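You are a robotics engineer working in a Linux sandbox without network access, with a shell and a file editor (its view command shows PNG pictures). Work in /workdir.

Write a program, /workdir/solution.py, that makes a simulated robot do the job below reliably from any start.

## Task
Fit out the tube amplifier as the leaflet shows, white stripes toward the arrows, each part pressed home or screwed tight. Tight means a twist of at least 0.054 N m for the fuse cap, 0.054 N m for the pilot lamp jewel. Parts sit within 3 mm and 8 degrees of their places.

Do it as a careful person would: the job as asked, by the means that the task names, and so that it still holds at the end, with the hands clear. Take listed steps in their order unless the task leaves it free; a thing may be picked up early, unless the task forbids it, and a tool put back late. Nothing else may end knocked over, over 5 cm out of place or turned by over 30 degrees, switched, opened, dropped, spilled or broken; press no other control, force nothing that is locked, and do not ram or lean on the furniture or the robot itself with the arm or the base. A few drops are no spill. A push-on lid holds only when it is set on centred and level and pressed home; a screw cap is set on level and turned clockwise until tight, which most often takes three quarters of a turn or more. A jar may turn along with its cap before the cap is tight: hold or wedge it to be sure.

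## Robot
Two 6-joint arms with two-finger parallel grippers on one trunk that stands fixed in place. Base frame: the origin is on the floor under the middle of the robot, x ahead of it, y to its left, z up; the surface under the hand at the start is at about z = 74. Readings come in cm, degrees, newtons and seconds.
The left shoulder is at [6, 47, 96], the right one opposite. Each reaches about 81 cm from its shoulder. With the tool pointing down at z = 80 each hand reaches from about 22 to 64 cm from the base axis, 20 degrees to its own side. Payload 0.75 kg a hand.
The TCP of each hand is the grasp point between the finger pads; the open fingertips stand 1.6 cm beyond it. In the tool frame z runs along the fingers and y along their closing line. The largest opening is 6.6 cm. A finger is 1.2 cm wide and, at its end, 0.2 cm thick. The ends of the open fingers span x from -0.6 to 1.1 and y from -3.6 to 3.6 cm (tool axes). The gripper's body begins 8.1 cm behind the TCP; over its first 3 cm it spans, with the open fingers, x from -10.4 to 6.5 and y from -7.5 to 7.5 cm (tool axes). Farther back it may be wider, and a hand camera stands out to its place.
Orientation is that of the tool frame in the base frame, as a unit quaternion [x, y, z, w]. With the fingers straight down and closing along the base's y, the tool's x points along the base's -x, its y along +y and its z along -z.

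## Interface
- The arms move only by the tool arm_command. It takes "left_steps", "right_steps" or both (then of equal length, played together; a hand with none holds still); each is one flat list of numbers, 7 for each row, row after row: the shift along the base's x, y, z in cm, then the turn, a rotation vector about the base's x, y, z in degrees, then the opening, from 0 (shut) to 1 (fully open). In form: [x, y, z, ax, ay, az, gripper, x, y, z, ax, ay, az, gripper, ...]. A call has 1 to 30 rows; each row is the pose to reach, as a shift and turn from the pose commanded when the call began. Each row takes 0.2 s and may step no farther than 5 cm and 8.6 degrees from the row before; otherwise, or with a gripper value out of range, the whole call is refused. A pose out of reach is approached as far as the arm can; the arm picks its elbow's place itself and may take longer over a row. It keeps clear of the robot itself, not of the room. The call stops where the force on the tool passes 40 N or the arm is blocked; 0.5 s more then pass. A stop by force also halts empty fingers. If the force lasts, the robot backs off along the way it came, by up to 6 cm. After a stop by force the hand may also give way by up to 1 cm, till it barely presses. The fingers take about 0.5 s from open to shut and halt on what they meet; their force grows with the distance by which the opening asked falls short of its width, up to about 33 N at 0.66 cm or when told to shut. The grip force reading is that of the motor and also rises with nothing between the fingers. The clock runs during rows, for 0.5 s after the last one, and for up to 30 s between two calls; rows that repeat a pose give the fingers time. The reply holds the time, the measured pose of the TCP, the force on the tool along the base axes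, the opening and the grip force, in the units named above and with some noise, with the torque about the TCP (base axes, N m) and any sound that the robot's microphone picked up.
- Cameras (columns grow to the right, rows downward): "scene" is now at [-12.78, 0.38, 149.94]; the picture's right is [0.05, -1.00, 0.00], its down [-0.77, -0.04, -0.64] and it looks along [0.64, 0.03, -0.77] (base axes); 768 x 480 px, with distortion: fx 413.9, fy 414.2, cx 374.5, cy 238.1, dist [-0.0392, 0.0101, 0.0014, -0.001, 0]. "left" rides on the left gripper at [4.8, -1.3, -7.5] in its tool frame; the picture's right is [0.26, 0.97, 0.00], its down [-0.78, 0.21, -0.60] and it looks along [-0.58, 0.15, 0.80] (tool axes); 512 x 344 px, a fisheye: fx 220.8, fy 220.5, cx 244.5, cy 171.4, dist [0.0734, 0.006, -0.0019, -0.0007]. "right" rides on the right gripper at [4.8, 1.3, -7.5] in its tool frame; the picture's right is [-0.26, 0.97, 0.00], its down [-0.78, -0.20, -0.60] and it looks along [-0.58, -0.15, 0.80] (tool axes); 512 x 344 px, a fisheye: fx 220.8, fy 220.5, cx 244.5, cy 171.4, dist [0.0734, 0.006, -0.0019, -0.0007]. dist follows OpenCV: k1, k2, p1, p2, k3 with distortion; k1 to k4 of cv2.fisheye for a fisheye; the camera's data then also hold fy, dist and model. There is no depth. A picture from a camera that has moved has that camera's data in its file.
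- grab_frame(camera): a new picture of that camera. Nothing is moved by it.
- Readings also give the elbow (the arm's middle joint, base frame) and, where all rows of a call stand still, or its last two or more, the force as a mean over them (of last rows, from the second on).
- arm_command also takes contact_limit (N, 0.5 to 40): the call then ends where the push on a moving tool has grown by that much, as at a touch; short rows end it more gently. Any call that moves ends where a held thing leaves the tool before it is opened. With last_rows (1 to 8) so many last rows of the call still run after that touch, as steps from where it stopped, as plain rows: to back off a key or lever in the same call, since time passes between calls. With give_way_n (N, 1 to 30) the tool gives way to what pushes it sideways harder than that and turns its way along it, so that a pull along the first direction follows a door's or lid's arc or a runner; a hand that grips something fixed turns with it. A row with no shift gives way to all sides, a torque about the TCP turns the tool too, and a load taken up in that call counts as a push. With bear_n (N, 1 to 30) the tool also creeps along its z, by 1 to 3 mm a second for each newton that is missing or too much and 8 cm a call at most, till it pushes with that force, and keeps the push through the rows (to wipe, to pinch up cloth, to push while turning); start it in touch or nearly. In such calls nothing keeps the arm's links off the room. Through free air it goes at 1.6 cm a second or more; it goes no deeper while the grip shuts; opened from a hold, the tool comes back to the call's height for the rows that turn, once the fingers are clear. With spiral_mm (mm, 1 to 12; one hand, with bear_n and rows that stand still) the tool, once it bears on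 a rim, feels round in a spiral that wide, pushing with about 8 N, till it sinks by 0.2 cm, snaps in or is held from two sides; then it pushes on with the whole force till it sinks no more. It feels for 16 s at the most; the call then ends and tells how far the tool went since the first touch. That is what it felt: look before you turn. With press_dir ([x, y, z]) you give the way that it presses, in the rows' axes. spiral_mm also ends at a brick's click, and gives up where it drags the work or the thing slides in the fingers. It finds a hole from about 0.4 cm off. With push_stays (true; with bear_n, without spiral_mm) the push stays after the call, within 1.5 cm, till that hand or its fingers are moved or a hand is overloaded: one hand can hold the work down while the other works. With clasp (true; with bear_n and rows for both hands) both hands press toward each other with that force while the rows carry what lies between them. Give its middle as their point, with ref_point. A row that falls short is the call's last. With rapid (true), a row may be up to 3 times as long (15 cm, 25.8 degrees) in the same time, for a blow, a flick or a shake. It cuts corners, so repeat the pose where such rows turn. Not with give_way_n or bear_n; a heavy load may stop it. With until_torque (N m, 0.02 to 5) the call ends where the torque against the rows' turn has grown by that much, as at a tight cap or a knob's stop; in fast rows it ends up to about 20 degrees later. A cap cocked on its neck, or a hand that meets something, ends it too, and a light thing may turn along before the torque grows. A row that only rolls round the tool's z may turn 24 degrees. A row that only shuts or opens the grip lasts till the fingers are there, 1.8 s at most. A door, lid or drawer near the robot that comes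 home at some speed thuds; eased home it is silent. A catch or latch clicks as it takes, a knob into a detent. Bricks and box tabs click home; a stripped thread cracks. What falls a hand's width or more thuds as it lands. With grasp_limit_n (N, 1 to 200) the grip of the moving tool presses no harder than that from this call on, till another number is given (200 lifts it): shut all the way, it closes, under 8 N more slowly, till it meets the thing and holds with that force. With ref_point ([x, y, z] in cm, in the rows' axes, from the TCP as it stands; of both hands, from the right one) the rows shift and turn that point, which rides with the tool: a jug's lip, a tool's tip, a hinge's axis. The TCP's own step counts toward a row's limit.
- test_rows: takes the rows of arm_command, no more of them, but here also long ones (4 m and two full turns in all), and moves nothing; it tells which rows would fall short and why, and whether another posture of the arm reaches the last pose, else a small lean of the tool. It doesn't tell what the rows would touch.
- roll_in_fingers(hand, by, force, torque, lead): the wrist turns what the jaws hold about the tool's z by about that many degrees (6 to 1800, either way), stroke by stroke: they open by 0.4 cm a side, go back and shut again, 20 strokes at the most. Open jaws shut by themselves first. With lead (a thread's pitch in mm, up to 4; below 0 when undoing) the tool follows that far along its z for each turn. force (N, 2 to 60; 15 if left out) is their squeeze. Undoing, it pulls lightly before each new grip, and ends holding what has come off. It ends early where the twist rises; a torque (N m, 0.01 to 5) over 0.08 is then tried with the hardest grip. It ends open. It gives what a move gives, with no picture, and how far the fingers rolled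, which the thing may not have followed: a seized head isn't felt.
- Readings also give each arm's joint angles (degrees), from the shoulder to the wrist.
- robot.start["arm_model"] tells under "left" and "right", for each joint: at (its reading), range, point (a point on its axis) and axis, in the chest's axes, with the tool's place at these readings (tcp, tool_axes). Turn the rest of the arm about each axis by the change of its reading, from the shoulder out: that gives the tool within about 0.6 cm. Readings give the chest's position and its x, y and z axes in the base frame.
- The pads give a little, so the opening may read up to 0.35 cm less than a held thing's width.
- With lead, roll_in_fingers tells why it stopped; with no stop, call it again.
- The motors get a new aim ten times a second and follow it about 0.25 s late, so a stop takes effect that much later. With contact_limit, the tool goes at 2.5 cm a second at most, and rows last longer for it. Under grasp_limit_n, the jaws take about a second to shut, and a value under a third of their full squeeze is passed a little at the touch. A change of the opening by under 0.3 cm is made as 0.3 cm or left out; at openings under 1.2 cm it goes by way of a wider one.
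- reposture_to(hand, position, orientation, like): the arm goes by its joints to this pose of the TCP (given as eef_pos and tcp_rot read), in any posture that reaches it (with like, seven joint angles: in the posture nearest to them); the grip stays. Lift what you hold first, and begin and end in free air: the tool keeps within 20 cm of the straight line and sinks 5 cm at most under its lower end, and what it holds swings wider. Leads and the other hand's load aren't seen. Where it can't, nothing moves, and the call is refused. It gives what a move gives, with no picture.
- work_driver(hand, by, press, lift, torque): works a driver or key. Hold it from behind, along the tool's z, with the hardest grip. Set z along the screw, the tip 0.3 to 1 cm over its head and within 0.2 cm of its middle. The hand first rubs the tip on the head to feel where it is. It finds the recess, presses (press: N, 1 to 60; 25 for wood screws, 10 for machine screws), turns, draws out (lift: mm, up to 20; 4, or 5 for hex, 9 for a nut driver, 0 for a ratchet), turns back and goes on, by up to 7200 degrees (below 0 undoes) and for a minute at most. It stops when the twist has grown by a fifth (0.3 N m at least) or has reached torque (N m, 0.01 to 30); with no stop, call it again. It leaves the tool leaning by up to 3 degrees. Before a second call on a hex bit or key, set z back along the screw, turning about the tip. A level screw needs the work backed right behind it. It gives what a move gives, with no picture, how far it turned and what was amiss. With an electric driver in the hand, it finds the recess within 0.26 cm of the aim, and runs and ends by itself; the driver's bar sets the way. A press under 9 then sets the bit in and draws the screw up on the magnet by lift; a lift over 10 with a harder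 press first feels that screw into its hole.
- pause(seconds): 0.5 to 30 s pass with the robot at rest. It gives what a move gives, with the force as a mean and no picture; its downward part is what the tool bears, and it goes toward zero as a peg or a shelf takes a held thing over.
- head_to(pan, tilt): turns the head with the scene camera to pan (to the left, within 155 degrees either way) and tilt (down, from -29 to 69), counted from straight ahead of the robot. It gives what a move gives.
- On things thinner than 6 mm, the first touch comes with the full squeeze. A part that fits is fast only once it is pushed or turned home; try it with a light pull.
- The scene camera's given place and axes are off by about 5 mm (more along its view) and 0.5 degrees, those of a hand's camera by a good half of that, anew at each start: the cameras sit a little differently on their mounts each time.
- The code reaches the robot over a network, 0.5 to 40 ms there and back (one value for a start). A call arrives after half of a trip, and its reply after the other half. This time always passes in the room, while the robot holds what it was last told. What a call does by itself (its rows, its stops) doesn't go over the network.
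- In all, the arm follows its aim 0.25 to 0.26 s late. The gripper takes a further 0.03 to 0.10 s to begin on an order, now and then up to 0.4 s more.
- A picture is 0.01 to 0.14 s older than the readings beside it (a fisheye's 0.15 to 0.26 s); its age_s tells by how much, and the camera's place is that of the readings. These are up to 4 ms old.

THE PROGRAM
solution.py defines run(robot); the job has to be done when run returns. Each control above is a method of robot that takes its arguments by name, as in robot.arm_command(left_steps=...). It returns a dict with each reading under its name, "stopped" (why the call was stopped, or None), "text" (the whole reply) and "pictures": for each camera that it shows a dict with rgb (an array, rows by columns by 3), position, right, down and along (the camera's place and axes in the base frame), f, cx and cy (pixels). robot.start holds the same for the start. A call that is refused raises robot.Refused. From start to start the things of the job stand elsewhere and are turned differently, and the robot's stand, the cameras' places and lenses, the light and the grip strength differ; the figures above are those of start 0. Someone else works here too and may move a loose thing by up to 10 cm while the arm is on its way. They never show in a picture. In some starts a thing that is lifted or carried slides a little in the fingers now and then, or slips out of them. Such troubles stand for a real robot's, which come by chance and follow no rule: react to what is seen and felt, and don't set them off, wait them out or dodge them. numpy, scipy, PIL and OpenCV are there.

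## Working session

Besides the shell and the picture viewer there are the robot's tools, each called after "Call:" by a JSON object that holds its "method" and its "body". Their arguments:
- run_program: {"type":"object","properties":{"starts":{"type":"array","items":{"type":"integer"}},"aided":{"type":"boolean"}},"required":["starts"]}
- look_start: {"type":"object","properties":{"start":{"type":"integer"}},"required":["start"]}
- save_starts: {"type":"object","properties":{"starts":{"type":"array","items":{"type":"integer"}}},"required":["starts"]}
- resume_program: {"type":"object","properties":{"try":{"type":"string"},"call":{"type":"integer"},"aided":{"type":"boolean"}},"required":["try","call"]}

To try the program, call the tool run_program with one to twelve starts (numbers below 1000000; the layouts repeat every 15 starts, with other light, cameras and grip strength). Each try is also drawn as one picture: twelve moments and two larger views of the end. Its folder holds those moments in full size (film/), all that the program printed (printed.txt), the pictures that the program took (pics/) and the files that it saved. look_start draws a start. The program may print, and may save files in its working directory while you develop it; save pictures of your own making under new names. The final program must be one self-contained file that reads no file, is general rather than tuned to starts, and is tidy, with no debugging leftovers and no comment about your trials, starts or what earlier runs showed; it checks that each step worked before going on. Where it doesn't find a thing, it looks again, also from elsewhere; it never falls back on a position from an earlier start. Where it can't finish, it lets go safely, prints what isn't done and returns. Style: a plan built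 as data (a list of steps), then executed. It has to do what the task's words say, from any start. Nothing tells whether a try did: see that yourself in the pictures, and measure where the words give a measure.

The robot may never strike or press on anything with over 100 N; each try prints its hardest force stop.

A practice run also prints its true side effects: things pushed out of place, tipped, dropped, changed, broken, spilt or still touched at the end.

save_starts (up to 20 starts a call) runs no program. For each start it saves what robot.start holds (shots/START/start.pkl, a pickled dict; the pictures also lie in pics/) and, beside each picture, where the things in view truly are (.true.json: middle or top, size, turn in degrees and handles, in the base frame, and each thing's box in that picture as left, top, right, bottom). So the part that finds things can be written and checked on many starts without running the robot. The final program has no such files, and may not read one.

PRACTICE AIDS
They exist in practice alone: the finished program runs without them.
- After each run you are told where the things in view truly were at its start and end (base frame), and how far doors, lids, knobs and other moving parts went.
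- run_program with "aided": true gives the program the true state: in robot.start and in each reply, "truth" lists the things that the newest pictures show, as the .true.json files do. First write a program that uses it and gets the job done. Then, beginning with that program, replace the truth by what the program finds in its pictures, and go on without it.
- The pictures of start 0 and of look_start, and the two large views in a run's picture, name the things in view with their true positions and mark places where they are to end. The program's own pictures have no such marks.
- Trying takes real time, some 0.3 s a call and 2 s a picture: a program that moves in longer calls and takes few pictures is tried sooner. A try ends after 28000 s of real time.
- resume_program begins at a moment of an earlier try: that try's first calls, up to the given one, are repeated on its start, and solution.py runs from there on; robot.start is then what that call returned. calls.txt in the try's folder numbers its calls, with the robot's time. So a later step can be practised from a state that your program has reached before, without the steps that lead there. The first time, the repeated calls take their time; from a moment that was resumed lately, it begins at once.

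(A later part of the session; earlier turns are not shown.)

```bash
cd /workdir && cat src/25_parts.py
```

```text
# ---------------------------------------------------------------- the parts
# A part's frame lies at its foot, z along its axis; its stripe faces -y.

@dataclass(eq=False)
class Kind:
    """A kind of part. Outlines and rings are lists of (radius, height over the foot)."""
    name: str
    hull: list  # its outline
    rings: list  # the circles that show as edges
    solids: list  # the outlines of what is opaque; None if all of it is
    probe: tuple  # log-colour weights, and points on and beside it: (across, away, up) as a camera sees it
    stand: float  # the height of its foot before it is fitted
    grips: tuple  # the heights at which it may be gripped
    rim: float  # the height of its foot over the top plate where it first meets its seat,
    home: float  # and where it is home
    clarity: float  # how well its edges fit in a good picture
    stripe: tuple = None  # radius, lower and upper end
    fastening: str = "snap"
    short: float = 0.0  # how far over home it is set down, to drop or to be screwed the rest of the way
    lean: float = rad(20)  # the lean of the hand that suits it best
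    tint: tuple = None  # the colour weights in which its edges show, if not in plain colour

    @property
    def height(self):
        return self.hull[-1][1]

    @property
    def radius(self):
        return max(radius for radius, _ in self.hull)

    def radius_at(self, height):
        radii, heights = np.array(self.hull).T
        return np.interp(height, heights + 1e-6 * np.arange(len(heights)), radii)


def circle(radius, height, count=8):
    angles = 2 * np.pi * np.arange(count) / count
    return [(radius * np.cos(angle), radius * np.sin(angle), height) for angle in angles]


def blob(weights, radius, clear, height):
    return weights, circle(radius, height, 4) + [(0, 0, height)], circle(clear, height)


def column(weights, radius, clear, heights):
    on = [(x, 0, z) for x in (-radius, radius) for z in heights]
    return weights, on, [(x, 0, heights[0]) for x in (-clear, clear)] + [(x, -clear, heights[0] - 1) for x in (-1, 1)]


def disc(radius, height):
    return [(radius, height - 0.03), (radius, height)]


DARK, BLUE, PALE, RED = (-1, 0, 0), (-1, 0, 0.6), (0, 0, 1), (1, -1, 0)
POWER = Kind(
    "power tube", [(1.62, 1.4), (1.62, 3.32), (1.55, 3.32), (1.55, 9.7), (0.94, 10.52), (0, 10.9)],
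    [(1.62, 1.4), (1.62, 3.32), (1.26, 4.82), (1.26, 8.94), (1.55, 9.7), (0.94, 10.52)],
    [[(1.62, 1.4), (1.62, 3.32)], [(0.65, 4.82), (0.65, 8.94)], disc(1.26, 4.82), disc(1.26, 8.94),
     [(1.55, 9.7), (0.94, 10.52), (0, 10.9)]],
    column(DARK, 0.8, 2.5, (2, 3, 9.5)), stand=74.8, grips=(6.5, 8.3), rim=1.57, home=0.2, clarity=0.6,
    stripe=(1.63, 1.7, 3.0))
RECTIFIER = Kind(
    "rectifier", [(1.62, 1.4), (1.62, 3.35), (1.42, 3.35), (2.22, 7.85), (2.1, 8.5), (1.45, 10.2), (1.45, 11.55),
                  (1.05, 12.2), (0, 12.4)],
    [(1.62, 1.4), (1.62, 3.35), (1.2, 5.78), (1.2, 9.8), (1.45, 11.55), (1.05, 12.2)],
    [[(1.62, 1.4), (1.62, 3.35)], [(1.05, 5.78), (1.05, 9.8)], disc(1.2, 9.8), [(1.45, 11.55), (1.05, 12.2), (0, 12.4)]],
    column((0, -1, 0), 0.8, 2.6, (2, 3, 8)), stand=74.8, grips=(10.7,), rim=1.57, home=0.2, clarity=0.65,
    stripe=(1.63, 1.7, 3.0))
CAPACITOR = Kind(
    "capacitor", [(1.61, 1.4), (1.61, 3.27), (1.71, 3.27), (1.71, 8.67), (1.31, 8.87), (0, 8.87)],
    [(1.61, 1.4), (1.71, 3.27), (1.31, 8.87)], None,
    column(BLUE, 0.9, 2.6, (2, 5, 8.5)), stand=74.8, grips=(5.8, 7.4), rim=1.57, home=0.2, clarity=0.7,
    stripe=(1.72, 1.7, 7.0))
PREAMP = Kind(
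    "preamp tube", [(1.03, 0.7), (1.03, 4.91), (0.8, 5.45), (0, 5.6)],
    [(1.03, 0.7), (0.84, 2.12), (0.84, 4.09), (1.03, 4.91), (0.8, 5.45)],
    [[(0.45, 2.12), (0.45, 4.09)], disc(0.84, 2.12), disc(0.84, 4.09), [(1.03, 4.91), (0.8, 5.45), (0, 5.6)]],
    column(DARK, 0.3, 1.8, (2, 3, 4)), stand=75.5, grips=(3.6,), rim=1.0, home=0.3, clarity=0.52,
    stripe=(1.09, 0.95, 2.05))
FUSE = Kind(
    "fuse", [(0.29, 0), (0.29, 3.25)], [(0.29, 0), (0.29, 0.72), (0.29, 2.5), (0.29, 3.25)], None,
    blob(DARK, 0.1, 1.3, 2.0), stand=74.4, grips=(2.85,), rim=2.1, home=0.0, clarity=0.65, fastening="loose",
    short=0.6)
FUSE_CAP = Kind(
    "fuse cap", [(1.0, 0), (1.0, 2.3), (0.87, 2.52)], [(1.0, 0), (0.87, 2.52)], None,
    (DARK, circle(0.6, 0.7, 4) + circle(0.6, 2.2, 4), circle(2.3, 1.3)),
    stand=TABLE_Z, grips=(1.8,), rim=2.1, home=1.16, clarity=0.75, fastening="screw", short=0.19, lean=0.0)
SHIELD = Kind(
    "shield", [(1.34, 0), (1.34, 5.8), (1.19, 6.36)], [(1.34, 0), (1.19, 6.36), (0.59, 6.36)], None,
    (PALE, circle(0.9, 6.35), [(0, 0, 6.35)] * 2 + circle(2.1, 6.35)),
    stand=TABLE_Z, grips=(4.6,), rim=5.9, home=0.0, clarity=0.82)
JEWEL = Kind(
    "jewel", [(1.1, 0), (1.1, 0.9), (0.83, 1.1), (0.68, 1.55), (0.29, 1.84), (0, 1.88)], [(0.83, 1.1)], None,
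    blob(RED, 0.35, 1.8, 1.45), stand=TABLE_Z, grips=(0.8,), rim=1.1, home=0.43, clarity=0.5, fastening="screw",
    short=0.17, lean=0.0, tint=(1.5, -1.5, 0))
KNOB = Kind(
    "knob", [(1.56, 0), (1.56, 0.27), (1.18, 0.48), (1.1, 2.04)], [(1.56, 0), (1.56, 0.27), (1.18, 0.48), (1.1, 2.04)],
    None, (PALE, circle(0.6, 2.0), circle(1.8, 2.0)[:5] + circle(3.0, 2.0)[5:]),
    stand=TABLE_Z, grips=(1.45,), rim=1.4, home=0.2, clarity=0.85)
LOOSE_PARTS = {SHIELD: 3, KNOB: 3, FUSE_CAP: 1, JEWEL: 1}
RACK_Z = TABLE_Z + 2.2
RACKS = [((9.0, 8.5), [(POWER, (-6.4, 5.8)), (POWER, (0, 5.8)), (POWER, (6.4, 5.8)), (POWER, (-6.4, -0.2)),
                       (PREAMP, (0, -0.2)), (PREAMP, (6.4, -0.2)), (PREAMP, (6.4, -5.8))]),
         ((9.0, 5.4), [(CAPACITOR, (-6.5, 2.6)), (RECTIFIER, (0.3, 2.6)), (CAPACITOR, (6.5, 2.6)),
                       (FUSE, (-3.1, -3.1))])]


def probe_map(picture, probe, stand, corner, size, step):
    """How well a probe stands out at each place of a level grid; rows run along x, columns along y."""
    weights, on, beside = probe
    shade = cv2.GaussianBlur(np.log(picture.rgb + 12) @ np.array(weights, np.float32), (0, 0), 0.6)
    x, y = np.meshgrid(*[corner[i] + step * np.arange(round(size[i] / step)) for i in (0, 1)], indexing="ij")
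    places = np.stack([x, y, stand + 0 * x], -1)
    away = (places - picture.pose[:3, 3]) * [1, 1, 0]
    away /= norm(away, axis=-1, keepdims=True) + 1e-9
    across = np.cross(away, UP)
    pixels = [picture.project(places + a * across + b * away + c * UP) for a, b, c in on + beside]
    values = np.array([picture.read(where, shade + 20) for where in pixels])
    scores = values[:len(on)].mean(axis=0) - np.sort(values[len(on):], axis=0)[-2]
    return np.where(picture.inside(pixels[0], 4), scores, -1).astype(np.float32)


def peaks(scores, corner, step, least, apart=2.2):
    """The places where a score map peaks over least, best first."""
    scores, found = scores.copy(), []
    while scores.max() > least and len(found) < 30:
        row, col = np.unravel_index(np.argmax(scores), scores.shape)
        found.append((corner + step * np.array([row, col]), scores[row, col]))
        cv2.circle(scores, (int(col), int(row)), round(apart / step), -9, -1)
    return found


def within(outline, points, margin=0.0):
    """Which points lie inside the body of revolution with this outline."""
    radii, heights = np.array(outline).T
    radius = np.interp(points[..., 2], heights + 1e-6 * np.arange(len(heights)), radii, left=-9, right=-9)
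    return np.hypot(points[..., 0], points[..., 1]) < radius + margin


def edges_of(kind, eye, length=0.55):
    """Short pieces of a part's edges as seen from eye (in the part's frame): an array of 4 points each."""
    bearing, away = np.arctan2(eye[1], eye[0]), np.hypot(eye[0], eye[1])
    inner = (np.arange(4) + 0.5) / 4

    def arc(radius, height, start, end):
        count = max(1, round((end - start) * max(radius, 0.53) / length))
        angle = bearing + start + (end - start) * (np.arange(count)[:, None] + inner) / count
        return list(np.stack([radius * np.cos(angle), radius * np.sin(angle), height + 0 * angle], -1))

    pieces, before = [piece for ring in kind.rings for piece in arc(*ring, 0, 2 * np.pi)], None
    for (r0, z0), (r1, z1) in zip(kind.hull, kind.hull[1:]):
        cosine = (r0 + (r1 - r0) / (z1 - z0 + 1e-6) * (eye[2] - z0)) / away
        graze = np.arccos(np.clip(cosine, -1, 1))
        if before is not None and graze > before + 0.3 and (r0, z0) not in kind.rings:
            pieces += arc(r0, z0, before, graze) + arc(r0, z0, -graze, -before)
        if abs(cosine) < 0.95 and z1 - z0 > 0.2:
            count = max(1, round((z1 - z0) / (1.5 * length)))
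            share = (np.arange(count)[:, None] + inner) / count
            radius, height = r0 + share * (r1 - r0), z0 + share * (z1 - z0)
            for angle in (bearing - graze, bearing + graze):
                pieces += list(np.stack([radius * np.cos(angle), radius * np.sin(angle), height], -1))
        before = graze
    pieces = np.array(pieces)
    ends = pieces[:, [0, 3]]
    sight = (eye - ends) / norm(eye - ends, axis=-1, keepdims=True)
    rays = ends[:, :, None] + sight[:, :, None] * (0.1 * np.arange(1, 13) ** 1.7)[:, None]
    hidden = np.any([within(solid, rays, -0.03) for solid in kind.solids or [kind.hull]], axis=(0, 2, 3))
    return pieces[~hidden & (pieces[:, 0, 2] >= kind.rings[0][1])]


FINGER_SECTIONS = [(1.6, -0.15, 0.85, 0.0, 0.2), (0.0, -0.8, 1.2, 0.1, 1.0), (-2.0, -1.6, 1.7, 0.3, 1.7),
                   (-4.0, -2.4, 2.1, 0.55, 2.4), (-5.7, -3.0, 2.5, 0.75, 2.8)]


def finger_points(opening):
    """The corners of each of the two fingers in the tool frame; a section lists z and the spans in x and y."""
    one = np.array([(x, opening / 2 + y, z) for z, x0, x1, y0, y1 in FINGER_SECTIONS
                    for x in (x0, x1) for y in (y0, y1)])
    return one, one * [1, -1, 1]


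def behind_fingers(picture, points, tool, opening):
    """Which points may be hidden by the fingers of a hand."""
    pixels, hidden = picture.project(points), np.zeros(points.shape[:-1], bool)
    for finger in finger_points(opening):
        corners = apply(tool, finger)
        mask = np.zeros(picture.gray.shape, np.uint8)
        shape = cv2.convexHull(np.clip(picture.project(corners), -2000, 2000).round().astype(np.int32))
        cv2.fillConvexPoly(mask, shape, 1)
        cv2.polylines(mask, [shape], True, 1, 3)
        columns, rows = np.clip(np.round(pixels), 0, np.array(mask.shape[::-1]) - 1).astype(int).T
        nearest = norm(corners - picture.pose[:3, 3], axis=1).min()
        hidden |= (mask[rows, columns].T > 0) & (norm(points - picture.pose[:3, 3], axis=-1) > nearest)
    return hidden


EDGE_STEP = 0.5


def edge_evidence(picture, pieces, reach, tint=None):
    """For pieces of edge: the normals in the picture, and how likely an edge is at each offset along them."""
    pixels = picture.project(pieces)
    along = pixels[:, -1] - pixels[:, 0]
    normals = along[:, ::-1] * [1, -1] / (norm(along, axis=1, keepdims=True) + 1e-9)
    offsets = EDGE_STEP * np.arange(-round(reach / EDGE_STEP) - 3, round(reach / EDGE_STEP) + 4)
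    colours = picture.read(pixels[:, :, None] + normals[:, None, None] * offsets[:, None], picture.rgb).mean(axis=1)
    if tint:
        colours = colours @ np.array(tint)[:, None]
    slope = norm(colours[:, 4:] - colours[:, :-4], axis=2)
    before, here, after = slope[:, :-2], slope[:, 1:-1], slope[:, 2:]
    peak = (here > before) & (here >= after)
    place = offsets[3:-3] + EDGE_STEP * np.where(peak, (before - after) / (2 * (before - 2 * here + after) - 1e-6), 0)
    strength = np.where(peak, here ** 2 / (here ** 2 + 14.0 ** 2), 0)
    return normals, place, strength


def fit_part(kind, guess, pictures, freedom, others=(), floor=0.0):
    """Fit a part's edges to pictures. freedom lists the steps (6 numbers each) by which the guess may be off.

    Returns the pose, how well the edges fit (0 to 1), and the covariance of the steps' sizes.
    """
    freedom, amounts = np.array(freedom, float), np.zeros(len(freedom))
    random = np.random.default_rng(0)
    for stage in range(3):
        frame, shifts, places, strengths = nudged(guess, amounts @ freedom), [], [], []
        for picture in pictures:
            local = edges_of(kind, apply(inverse(frame), picture.pose[:3, 3]))
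            pieces = apply(frame, local)
            seen = (picture.inside(picture.project(pieces), 3) & (pieces[..., 2] > floor)
                    & ~hidden_by(picture, pieces, others))
            local, pieces = local[seen.all(axis=1)], pieces[seen.all(axis=1)]
            if len(pieces) >= 4:
                middles = local.mean(axis=1)
                moves = np.array([picture.project(apply(nudged(frame, 0.01 * step), middles))
                                  - picture.project(apply(frame, middles)) for step in freedom]) / 0.01
                reach = 2.5 * norm(moves, axis=(0, 2)).max() + 2 if stage == 0 else 3
                normals, place, strength = edge_evidence(picture, pieces, min(reach, 40), kind.tint)
                shifts.append(np.sum(moves * normals, axis=2).T)
                places.append(place), strengths.append(strength)
        if not shifts:
            return guess, 0.0, np.eye(len(freedom))
        width = max(place.shape[1] for place in places)
        place, strength = (np.vstack([np.pad(a, ((0, 0), (0, width - a.shape[1]))) for a in arrays])
                           for arrays in (places, strengths))
        shift, change = np.vstack(shifts), np.zeros(len(freedom))
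        if stage == 0:
            change = best_of_many(shift, place, strength, random)
        for blur in (1.0, 0.8, 0.6, 0.6):
            misses = place - (shift @ change)[:, None]
            shares = strength * np.exp(-0.5 * (misses / blur) ** 2)
            weights = shares.sum(axis=1) / (shares.sum(axis=1) + 0.15) / 0.6 ** 2
            pull = np.sum(shares * misses, axis=1) / (shares.sum(axis=1) + 1e-9)
            information = (shift.T * weights) @ shift + np.eye(len(freedom))
            change += np.linalg.solve(information, shift.T @ (weights * pull) - amounts - change)
        amounts += change
    return nudged(guess, amounts @ freedom), shares.max(axis=1).mean(), np.linalg.inv(information)


def best_of_many(shift, place, strength, random):
    """The sizes of the steps at which most edge pieces meet an edge, by ever finer random search."""
    offsets = np.arange(-45, 45.1, EDGE_STEP)
    trials, scatter = np.zeros((1, shift.shape[1])), np.eye(shift.shape[1]) * 1.2
    order = np.argsort(-strength, axis=1)[:, :16]
    place, strength = np.take_along_axis(place, order, 1), np.take_along_axis(strength, order, 1)
    coarse = max(1.0, 0.2 * np.median(norm(shift, axis=1)))
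    for blur in np.geomspace(coarse, 0.7, 4):
        likely = np.max(strength[..., None] * np.exp(-0.5 * ((place[..., None] - offsets) / blur) ** 2), axis=1)
        trials = np.vstack([trials, trials[random.integers(len(trials), size=2500)]
                            + random.normal(size=(2500, len(scatter))) @ scatter.T])
        index = np.clip(np.round((trials @ shift.T - offsets[0]) / EDGE_STEP), 0, len(offsets) - 1).astype(int)
        scores = likely[np.arange(len(shift)), index].sum(axis=1) - 0.4 * np.sum(trials ** 2, axis=1)
        trials = trials[np.argsort(-scores)[:40]]
        scatter = np.linalg.cholesky(np.linalg.inv(shift.T @ shift / len(shift) / (0.5 * blur) ** 2
                                                   + 6 * np.eye(len(scatter))))
    return trials[0]


def level_freedom(spread):
    return spread * np.eye(6)[:2]


STRIPE_WIDTH = 0.41
STRIPE_WEIGHTS = np.array([7.4, -10.3, -2.4, 2.7, 1.3, -3.6])  # log-odds for each of the signs


def stripe_signs(kind, frame, picture, others):
    """What speaks for and against the stripe at each degree round a part, counted from -y; 0 where unseen."""
    radius, low, high = kind.stripe
    angles, heights = np.meshgrid(rad(np.arange(-90, 270)), np.r_[low - 0.4, np.linspace(low, high, 12), high + 0.35])
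    points = apply(frame, np.stack([radius * np.cos(angles), radius * np.sin(angles), heights], -1))
    pixels, eye = picture.project(points), apply(inverse(frame), picture.pose[:3, 3])
    seen = (picture.inside(pixels) & ~hidden_by(picture, points, others)
            & (np.cos(angles) * eye[0] + np.sin(angles) * eye[1] > max(radius, 0.1 * norm(eye[:2]))))[1:-1]
    whole = np.log(picture.read(pixels, picture.rgb) + 12)
    shade, half = whole[1:-1], np.degrees(STRIPE_WIDTH / 2 / radius)

    def at(values, *shares):
        return np.array([np.roll(values, -round(share * half), axis=1) for share in shares])

    rows = at(seen, -1.3, 0, 1.3).all(axis=0)

    def mean(values):
        return np.einsum("srd...,rd->d...", values, rows / np.maximum(rows.sum(axis=0), 1)) / len(values)

    def unlike(colours, scale):
        return 1 - scale ** 2 / (np.sum((colours - paint) ** 2, axis=-1) + scale ** 2)

    across, along = (np.sum((step * gaussian_filter(shade, (0.8, half / 8, 0), order, mode="nearest")) ** 2, axis=-1)
                     for order, step in (((0, 1, 0), half), ((1, 0, 0), 5.5 * STRIPE_WIDTH / (high - low))))
    total = across + along + 0.09 ** 2
    paint = mean(at(shade, -0.55, 0, 0.55))
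    rises = [np.mean(paint - mean(at(shade, share)), axis=-1) for share in (-1.5, 1.5)]
    signs = [2 * mean(at(across / total, -1, 1)), mean(at((across + along) / total, -0.4, 0, 0.4)),
             mean(unlike(at(shade, -0.55, 0, 0.55), 0.08)),
             2 * unlike(at(whole[[0, -1]], -0.5, 0, 0.5), 0.1).mean(axis=(0, 1)),
             np.tanh(np.minimum(*rises) / 0.6), np.ones(360)]
    return np.array(signs).T * (rows.sum(axis=0) >= 5)[:, None]


def hidden_by(picture, points, others):
    """Which points may be hidden by fingers or by other parts."""
    hidden = np.zeros(points.shape[:-1], bool)
    for tool, opening in picture.hands:
        hidden |= behind_fingers(picture, points, tool, opening)
    for other in others:
        local, eye = apply(inverse(other.frame), points), apply(inverse(other.frame), picture.pose[:3, 3])
        way = eye - local
        share = -np.sum(local[..., :2] * way[..., :2], axis=-1) / np.sum(way[..., :2] ** 2, axis=-1)
        for slack in np.array([-0.7, 0, 0.7]) * other.kind.radius / np.hypot(eye[0], eye[1]):
            hidden |= within(other.kind.hull, local + np.clip(share + slack, 0, 1)[..., None] * way, 0.1)
    return hidden
```

```bash
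cd /workdir && cat src/40_room.py src/50_bench.py src/60_planning.py
```

```text
# ---------------------------------------------------------------- what the hands must keep clear of

def box_points(low, high, step):
    """Points on the faces of a box."""
    grid = np.stack(np.meshgrid(*[np.linspace(a, b, int((b - a) / step) + 2) for a, b in zip(low, high)]), -1)
    grid = grid.reshape(-1, 3)
    return grid[np.any(np.isclose(grid, low) | np.isclose(grid, high), axis=1)]


def finger_surface():
    """Points on the finger on the +y side, with the fingers shut."""
    table, points = np.array(FINGER_SECTIONS)[::-1], []
    for z in (1.6, 1.1, 0.5, -0.2, -1, -1.9, -2.8, -3.8, -4.8, -5.7, -6.6):
        x0, x1, y0, y1 = (np.interp(z, table[:, 0], column) for column in table[:, 1:].T)
        points += [(x, y, z) for x in np.linspace(x0, x1, int((x1 - x0) / 0.9) + 2) for y in (y0, y1)]
    return np.array(points)


FINGER = finger_surface()
HAND_BODY = np.vstack([box_points((-2.3, -7.7, -10), (2.3, 7.7, -7.4), 1.5),
                       box_points((2.3, -2.8, -10.5), (6.6, 2.8, -6.8), 1.5),
                       box_points((-12, -2.6, -14), (-5.5, 2.6, -9.0), 1.8),
                       box_points((-4, -4.5, -23), (4, 4.5, -10), 2.7)])


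LEEWAY = np.r_[[0.25] * 2 * len(FINGER), [0.6] * len(HAND_BODY)]


def hand_points(opening):
    finger = FINGER + [0, opening / 2, 0]
    return np.vstack([finger, finger * [1, -1, 1], HAND_BODY])


def hull_points(kind):
    return np.vstack([circle(kind.radius_at(z) if z else kind.hull[0][0], z) for z in np.linspace(0, kind.height, 7)])


def outside(across, above):
    return np.where((across > 0) & (above > 0), np.hypot(across, above), np.maximum(across, above))


FLOOR_SLACK = 0.6


class Room:
    """The obstacles: upright posts (x, y, radius, top) and blocks (frame, half sizes, top).

    bounds holds the corners of the ground that the job's things take up; other things may stand beyond.
    """

    def __init__(self, posts, blocks, bounds):
        self.posts, self.blocks, self.bounds = np.array(posts, float).reshape(-1, 4), blocks, bounds

    def gaps(self, points):
        """How far each point is from the nearest obstacle."""
        gaps = points[:, 2] - TABLE_Z + FLOOR_SLACK
        low, high = points.min(axis=0) - 5, points.max(axis=0) + 5
        posts = self.posts[np.all((self.posts[:, :2] > low[:2]) & (self.posts[:, :2] < high[:2]), axis=1)
                           & (self.posts[:, 3] > low[2])]
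        if len(posts):
            across = np.hypot(points[:, :1] - posts[:, 0], points[:, 1:2] - posts[:, 1]) - posts[:, 2]
            gaps = np.minimum(gaps, outside(across, points[:, 2:] - posts[:, 3]).min(axis=1))
        for frame, half, top in self.blocks:
            if top > low[2]:
                local = abs((points[:, :2] - frame[:2, 3]) @ frame[:2, :2]) - half
                gaps = np.minimum(gaps, outside(outside(*local.T), points[:, 2] - top))
        return gaps

    def clearance(self, tool, opening):
        """How much room a hand has to spare."""
        return np.min(self.gaps(apply(tool, hand_points(opening))) - LEEWAY)

    def trespass(self, points):
        """How deep points reach into where a leaflet may lean (behind) or other work may lie (beside)."""
        (_, right), (back, left), height = *self.bounds, points[:, 2] - TABLE_Z
        behind = points[:, 0] - back - 2.5 - 0.25 * height
        beside = np.minimum(np.maximum(right - points[:, 1], points[:, 1] - left) - 4, 13 - height)
        return max(0.0, behind.max(), beside.max())


# ---------------------------------------------------------------- what stands where

GROUND = (np.array([18.0, -60.0]), (62, 120), 0.3)  # the corner, size and step of the grid that is searched
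FIXTURES = ([(place, 1.7) for place in OCTALS] + [(place, 1.3) for place in NOVALS] + [(place, 0.3) for place in SHAFTS]
            + [(FUSE_HOLDER, 0.65), ((*FUSE_HOLDER[:2], 1.0), 1.1), (LAMP, 0.62)])
TRANSFORMERS = ((0, 8.4, 0), (17.5, 3.0), PLATE_Z + 6.7)


@dataclass(eq=False)
class Part:
    """A part. odds holds the log-odds of its stripe lying at each degree round it, counted from its frame's -y."""
    kind: Kind
    frame: np.ndarray
    fitted: bool = False
    odds: np.ndarray = field(default_factory=lambda: np.zeros(360))
    viewed: list = field(default_factory=list)  # the headings along which its stripe has been looked for

    @property
    def place(self):
        return self.frame[:3, 3]

    @property
    def certainty(self):
        """By what log-odds the stripe faces -y rather than any other way."""
        return self.odds[0] - self.odds[12:-12].max()

    def posts(self):
        heights = np.linspace(self.kind.height - 0.05, 0, 16)
        radii = np.maximum.accumulate(self.kind.radius_at(heights - heights[-2] / 2))
        return [(*apply(self.frame, [0, 0, z])[:2], radius, self.place[2] + z)
                for z, radius, above in zip(heights, radii, np.r_[-1, radii]) if radius > above + 0.02]

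    def sight_stripe(self, frame, picture, others):
        """Add what a picture shows of the stripe; tells the turn that the part's frame has to follow."""
        odds = maximum_filter1d(stripe_signs(self.kind, frame, picture, others) @ STRIPE_WEIGHTS, 5, mode="wrap")
        self.odds = self.odds + gaussian_filter(np.maximum(odds, -3), 1.5, mode="wrap")
        near = np.argmax(self.odds + 0.01 * gaussian_filter(self.odds, 25, mode="wrap")) + np.arange(-9, 10)
        best = round(np.average(near, weights=np.exp(self.odds[near % 360] / 3)))
        self.odds = np.roll(self.odds, -best)
        return pose(turn=rot_z(rad(best)))

    def worth_of_view(self, heading):
        """How much a look along a heading promises to tell about the stripe."""
        aside = wrap(yaw_of(self.frame) + rad(np.arange(90, 450)) - heading)
        chance = np.exp((self.odds - self.odds.max()) / 3) @ np.exp(-(aside / rad(35)) ** 2)
        novelty = np.prod(1 - np.exp(-(wrap(np.array(self.viewed) - heading) / rad(14)) ** 2))
        return chance * novelty * (1 - 0.1 * abs(heading))

    def doubt_stripe(self):
        self.odds, self.viewed = 0.1 * self.odds, []


class Bench:
    """What is known of the chassis, the racks and the parts."""

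    def __init__(self):
        self.chassis, self.racks, self.parts, self.bounds = None, {}, [], None
        self.decoys = []  # the kinds and places of parts that a close look did not bear out

    def others(self, part):
        return [other for other in self.parts if other is not part]

    def waiting(self, kind):
        return [part for part in self.parts if part.kind is kind and not part.fitted]

    def room(self, without=None):
        posts = [(*apply(self.chassis, place)[:2], radius, PLATE_Z + place[2]) for place, radius in FIXTURES]
        posts += [post for part in self.others(without) for post in part.posts()]
        blocks = [(self.chassis, CHASSIS_HALF, PLATE_Z - FLOOR_SLACK),
                  (self.chassis @ pose(TRANSFORMERS[0]), *TRANSFORMERS[1:])]
        blocks += [(frame, half, RACK_Z - FLOOR_SLACK) for frame, half in self.racks.values()]
        return Room(posts, blocks, self.bounds)

    def taken(self, places):
        """Which level places lie under the chassis or a rack."""
        return np.any([np.all(abs((places - frame[:2, 3]) @ frame[:2, :2]) < half, axis=-1)
                       for frame, half in [(self.chassis, CHASSIS_HALF), *self.racks.values()]], axis=0)

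    def find_rack(self, picture, number):
        """Find a rack by the pattern of the parts in it, and add these."""
        (half, members), (corner, size, step) = RACKS[number], GROUND
        places = corner + step * np.indices(np.round(np.array(size) / step).astype(int)).transpose(1, 2, 0)
        maps = {kind: np.clip(probe_map(picture, kind.probe, kind.stand, *GROUND), 0, 1.1) for kind in dict(members)}
        free = ~self.taken(places)
        for _ in range(4):
            frame, _ = best_placing([(maps[kind] * free, place) for kind, place in members], corner, step,
                                    rad(np.arange(0, 360, 3)))
            parts, fits = [Part(kind, pose(apply(frame, [*place, kind.stand]))) for kind, place in members], []
            for part in parts:
                part.frame, fit, _ = fit_part(part.kind, part.frame, [picture], level_freedom(0.3),
                                              [other for other in parts if other is not part], RACK_Z)
                fits.append(fit / part.kind.clarity)
            if np.mean(fits) > 0.75:
                self.racks[number] = frame, half
                self.parts += parts
                return
            free &= norm(places - frame[:2, 3], axis=-1) > 10

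    def find_loose(self, picture, kind):
        """Add the parts of a kind that stand on the table and are not known yet."""
        corner, _, step = GROUND
        missing, found = LOOSE_PARTS[kind] - sum(part.kind is kind for part in self.parts), []
        for place, strength in peaks(probe_map(picture, kind.probe, kind.stand, *GROUND), corner, step, 0.25):
            known = [part.place for part in self.parts] + [decoy for other, decoy in self.decoys if other is kind]
            if missing and len(found) < 8 and not self.taken(place) and all(norm(place - p[:2]) > 1.5 for p in known):
                frame, fit, _ = fit_part(kind, pose([*place, kind.stand]), [picture], level_freedom(0.25), self.parts)
                found.append((strength * fit ** 2, fit, frame))
        for _, fit, frame in sorted(found, key=lambda entry: -entry[0])[:missing]:
            if fit > 0.85 * kind.clarity:
                self.parts.append(Part(kind, frame))

    def search(self, picture):
        """Add what a picture shows of the things that are missing; tells whether all are known now."""
        for number in range(len(RACKS)):
            if number not in self.racks:
                self.find_rack(picture, number)
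        for kind in LOOSE_PARTS:
            self.find_loose(picture, kind)
        self.mark_bounds()
        return len(self.parts) == sum(LOOSE_PARTS.values()) + sum(len(members) for _, members in RACKS)

    def mark_bounds(self):
        corners = [apply(frame, [x * half[0], y * half[1], 0]) for x in (-1, 1) for y in (-1, 1)
                   for frame, half in [(self.chassis, CHASSIS_HALF), *self.racks.values()]]
        places = np.array(corners + [part.place for part in self.parts])[:, :2]
        self.bounds = places.min(axis=0), places.max(axis=0)

    def locate(self, part, pictures, spread):
        """Improve the place of a standing part from close pictures; False if they don't show it there."""
        floor = RACK_Z if part.kind.stand > TABLE_Z else 0.0
        frame, fit, _ = fit_part(part.kind, part.frame, pictures, level_freedom(spread), self.others(part), floor)
        if fit < 0.27:
            return False
        part.frame = frame
        return True

    def chassis_in(self, picture):
        """Where a hand's picture shows the chassis; where it is known to be, if too little of it is in sight."""
        fix = fix_on_chassis(picture, inverse(self.chassis) @ picture.pose, 0.12, rad(0.25), others=self.parts)
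        return self.chassis if fix is None else picture.pose @ inverse(fix.camera)


# ---------------------------------------------------------------- choosing grips and ways

LEANS, HEADINGS = rad(np.arange(-12, 67, 6)), rad(np.arange(-180, 180, 6))
HEADING_STEP = HEADINGS[1] - HEADINGS[0]
TWIST_COST = 3.0
STROKE_COST = 40.0  # of screwing with strokes of one heading step


@dataclass
class Grip:
    """How a hand takes an upright part: at which height over its foot, with what lean and heading."""
    kind: Kind
    height: float
    lean: float
    heading: float

    @property
    def pad(self):
        """The point of the tool that lies on the part's axis."""
        return np.array([0.08 if self.kind.fastening == "screw" else 0.3, 0.0, 1.0])

    @property
    def width(self):
        return 2 * self.kind.radius_at(self.height)

    @property
    def opening(self):
        return self.width + (0.8 if self.kind.fastening == "screw" else 1.2)

    @property
    def clear(self):
        """How far the hand has to rise to be clear of the part."""
        return self.kind.height - self.height + 2.2

    def tool(self, foot, turn=0.0):
        return tool_pose(foot + self.height * UP, self.heading + turn, self.lean) @ pose(-self.pad)


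def awkwardness(arm, room, tool, opening, rise):
    """How badly a tool pose, entered from rise above, suits the arm and the room; infinite where it won't do."""
    joints = arm.joints_for(tool)
    if joints is None:
        return np.inf
    elbow, roll, pitch, spin = np.degrees(joints[2:])
    if elbow < 35 or pitch < 15 or abs(roll) > 110 or abs(spin) > 155 or arm.joints_for(raised(tool, rise)) is None:
        return np.inf
    gap = room.clearance(tool, opening)
    if gap < 0:
        return np.inf
    return (max(0, 3 - elbow / 20) ** 2 + max(0, 2.6 - pitch / 15) ** 2 + (roll / 70) ** 2
            + max(0, 1.6 - 2.5 * gap) ** 2 + (room.trespass(apply(tool, HAND_BODY)) / 1.5) ** 2)


def grip_at(kind, index):
    height, lean, heading = index
    return Grip(kind, kind.grips[height], LEANS[lean], HEADINGS[heading % len(HEADINGS)])


def grip_costs(arm, room, kind, foot):
    """The awkwardness of all grips of a part that stands on foot, by height, lean and heading."""
    costs = np.zeros((len(kind.grips), len(LEANS), len(HEADINGS)))
    for index in np.ndindex(costs.shape):
        grip = grip_at(kind, index)
        rise = max(grip.clear, kind.rim - kind.home + 3)
        costs[index] = (awkwardness(arm, room, grip.tool(foot), grip.opening, rise)
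                        + ((grip.lean - kind.lean) / rad(40)) ** 2)
    return costs


def cheapest(costs):
    index = np.unravel_index(np.argmin(costs), costs.shape)
    return costs[index], index


def swept(costs, steps):
    """The worst cost on the way from each heading to the one so many steps on."""
    return np.max([np.roll(costs, -step, axis=2) for step in range(min(0, steps), max(0, steps) + 1)], axis=0)


def with_strokes(costs):
    """The costs of grips for screwing: the longer a stroke can be made clockwise from there, the better."""
    return np.min([swept(costs, -steps) + STROKE_COST / steps for steps in range(2, 21)], axis=0)


def stroke_end(arm, room, grip, foot, way):
    """How far a grip can be turned one way about a part that stands on foot."""
    turn = 0.0
    while abs(turn) < rad(80) and awkwardness(arm, room, grip.tool(foot, turn + way * rad(3)), grip.opening, 0) < 7:
        turn += way * rad(3)
    return turn


@dataclass
class Move:
    """Taking a part with a grip and turning it by an angle: on the way to its seat, or only where it stands."""
    cost: float
    part: Part
    grip: Grip
    turn: float
    in_place: bool = False


def plan_move(part, at_part, at_seat, seat):
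    """The best next move for a part, from the costs of the grips where it stands and at its seat."""
    kind, count = part.kind, len(HEADINGS)
    if not kind.stripe:
        cost, index = cheapest(at_part + at_seat.min(axis=2, keepdims=True))
        return Move(cost, part, grip_at(kind, index), HEADINGS[np.argmin(at_seat[index[:2]])] - HEADINGS[index[2]])
    turn = wrap(yaw_of(seat) - yaw_of(part.frame))
    needed = round(turn / HEADING_STEP)
    direct = [cheapest(at_part + np.roll(at_seat, -steps, axis=2)) for steps in range(count)]
    moves = [Move(direct[needed % count][0], part, grip_at(kind, direct[needed % count][1]), turn)]
    further = np.arange(-count // 2, count // 2)
    for steps in [*range(-24, -1), *range(2, 25)]:
        cost, index = cheapest(swept(at_part, steps))
        rest = min(direct[(needed - steps - more) % count][0] + (2 * TWIST_COST + abs(more) if more else 0)
                   for more in further)
        moves.append(Move(TWIST_COST + 0.5 * cost + rest, part, grip_at(kind, index), steps * HEADING_STEP, True))
    return min(moves, key=lambda move: move.cost)


def plumb_line(arm, tool, level):
    """The joints along a tool pose's plumb line, from there up to a level or as far as the arm gets."""
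    line = []
    for rise in np.arange(0, max(level - tool[2, 3], 0) + 1.99, 2):
        joints = arm.joints_for(raised(tool, rise))
        if joints is None:
            break
        line.append(joints)
    return line


def find_way(arm, room, goal, points):
    """Three legs of joints that bring points of the tool clear of the room to a pose: up, across and down."""
    start, best = arm.tool, (-np.inf, None)
    for level in max(start[2, 3], goal[2, 3]) + np.arange(0, 31, 2):
        up, down = plumb_line(arm, start, level) or [arm.joints], plumb_line(arm, goal, level)[::-1]
        if not down:
            raise Trouble(f"the {arm.side} arm can't reach there")
        shares = np.linspace(0, 1, 3 + int(norm(difference(goal, start) * [1, 1, 0, 10, 10, 10]) / 2))[:, None]
        for tuck in rad([0, 12, 24]):
            across = up[-1] + shares * (down[0] - up[-1]) + tuck * np.sin(np.pi * shares) * [0, -1, 1.3, 0, -0.3, 0]
            wanted = np.minimum(2.2, 0.8 + 0.7 * np.minimum(np.arange(len(across)), np.arange(len(across))[::-1]))
            spare = np.inf
            for joints, gap in zip(across, wanted):
                placed = apply(arm.tool_at(joints), points)
                spare = min(spare, room.gaps(placed).min() - gap, 1.5 - room.trespass(placed) if gap > 2 else np.inf)
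                if spare < best[0]:
                    break
            if spare >= 0:
                return up, list(across), down
            best = max(best, (spare, (up, list(across), down)), key=lambda entry: entry[0])
    if best[0] < -1.0:
        raise Trouble(f"there is no free way for the {arm.side} arm")
    return best[1]
```

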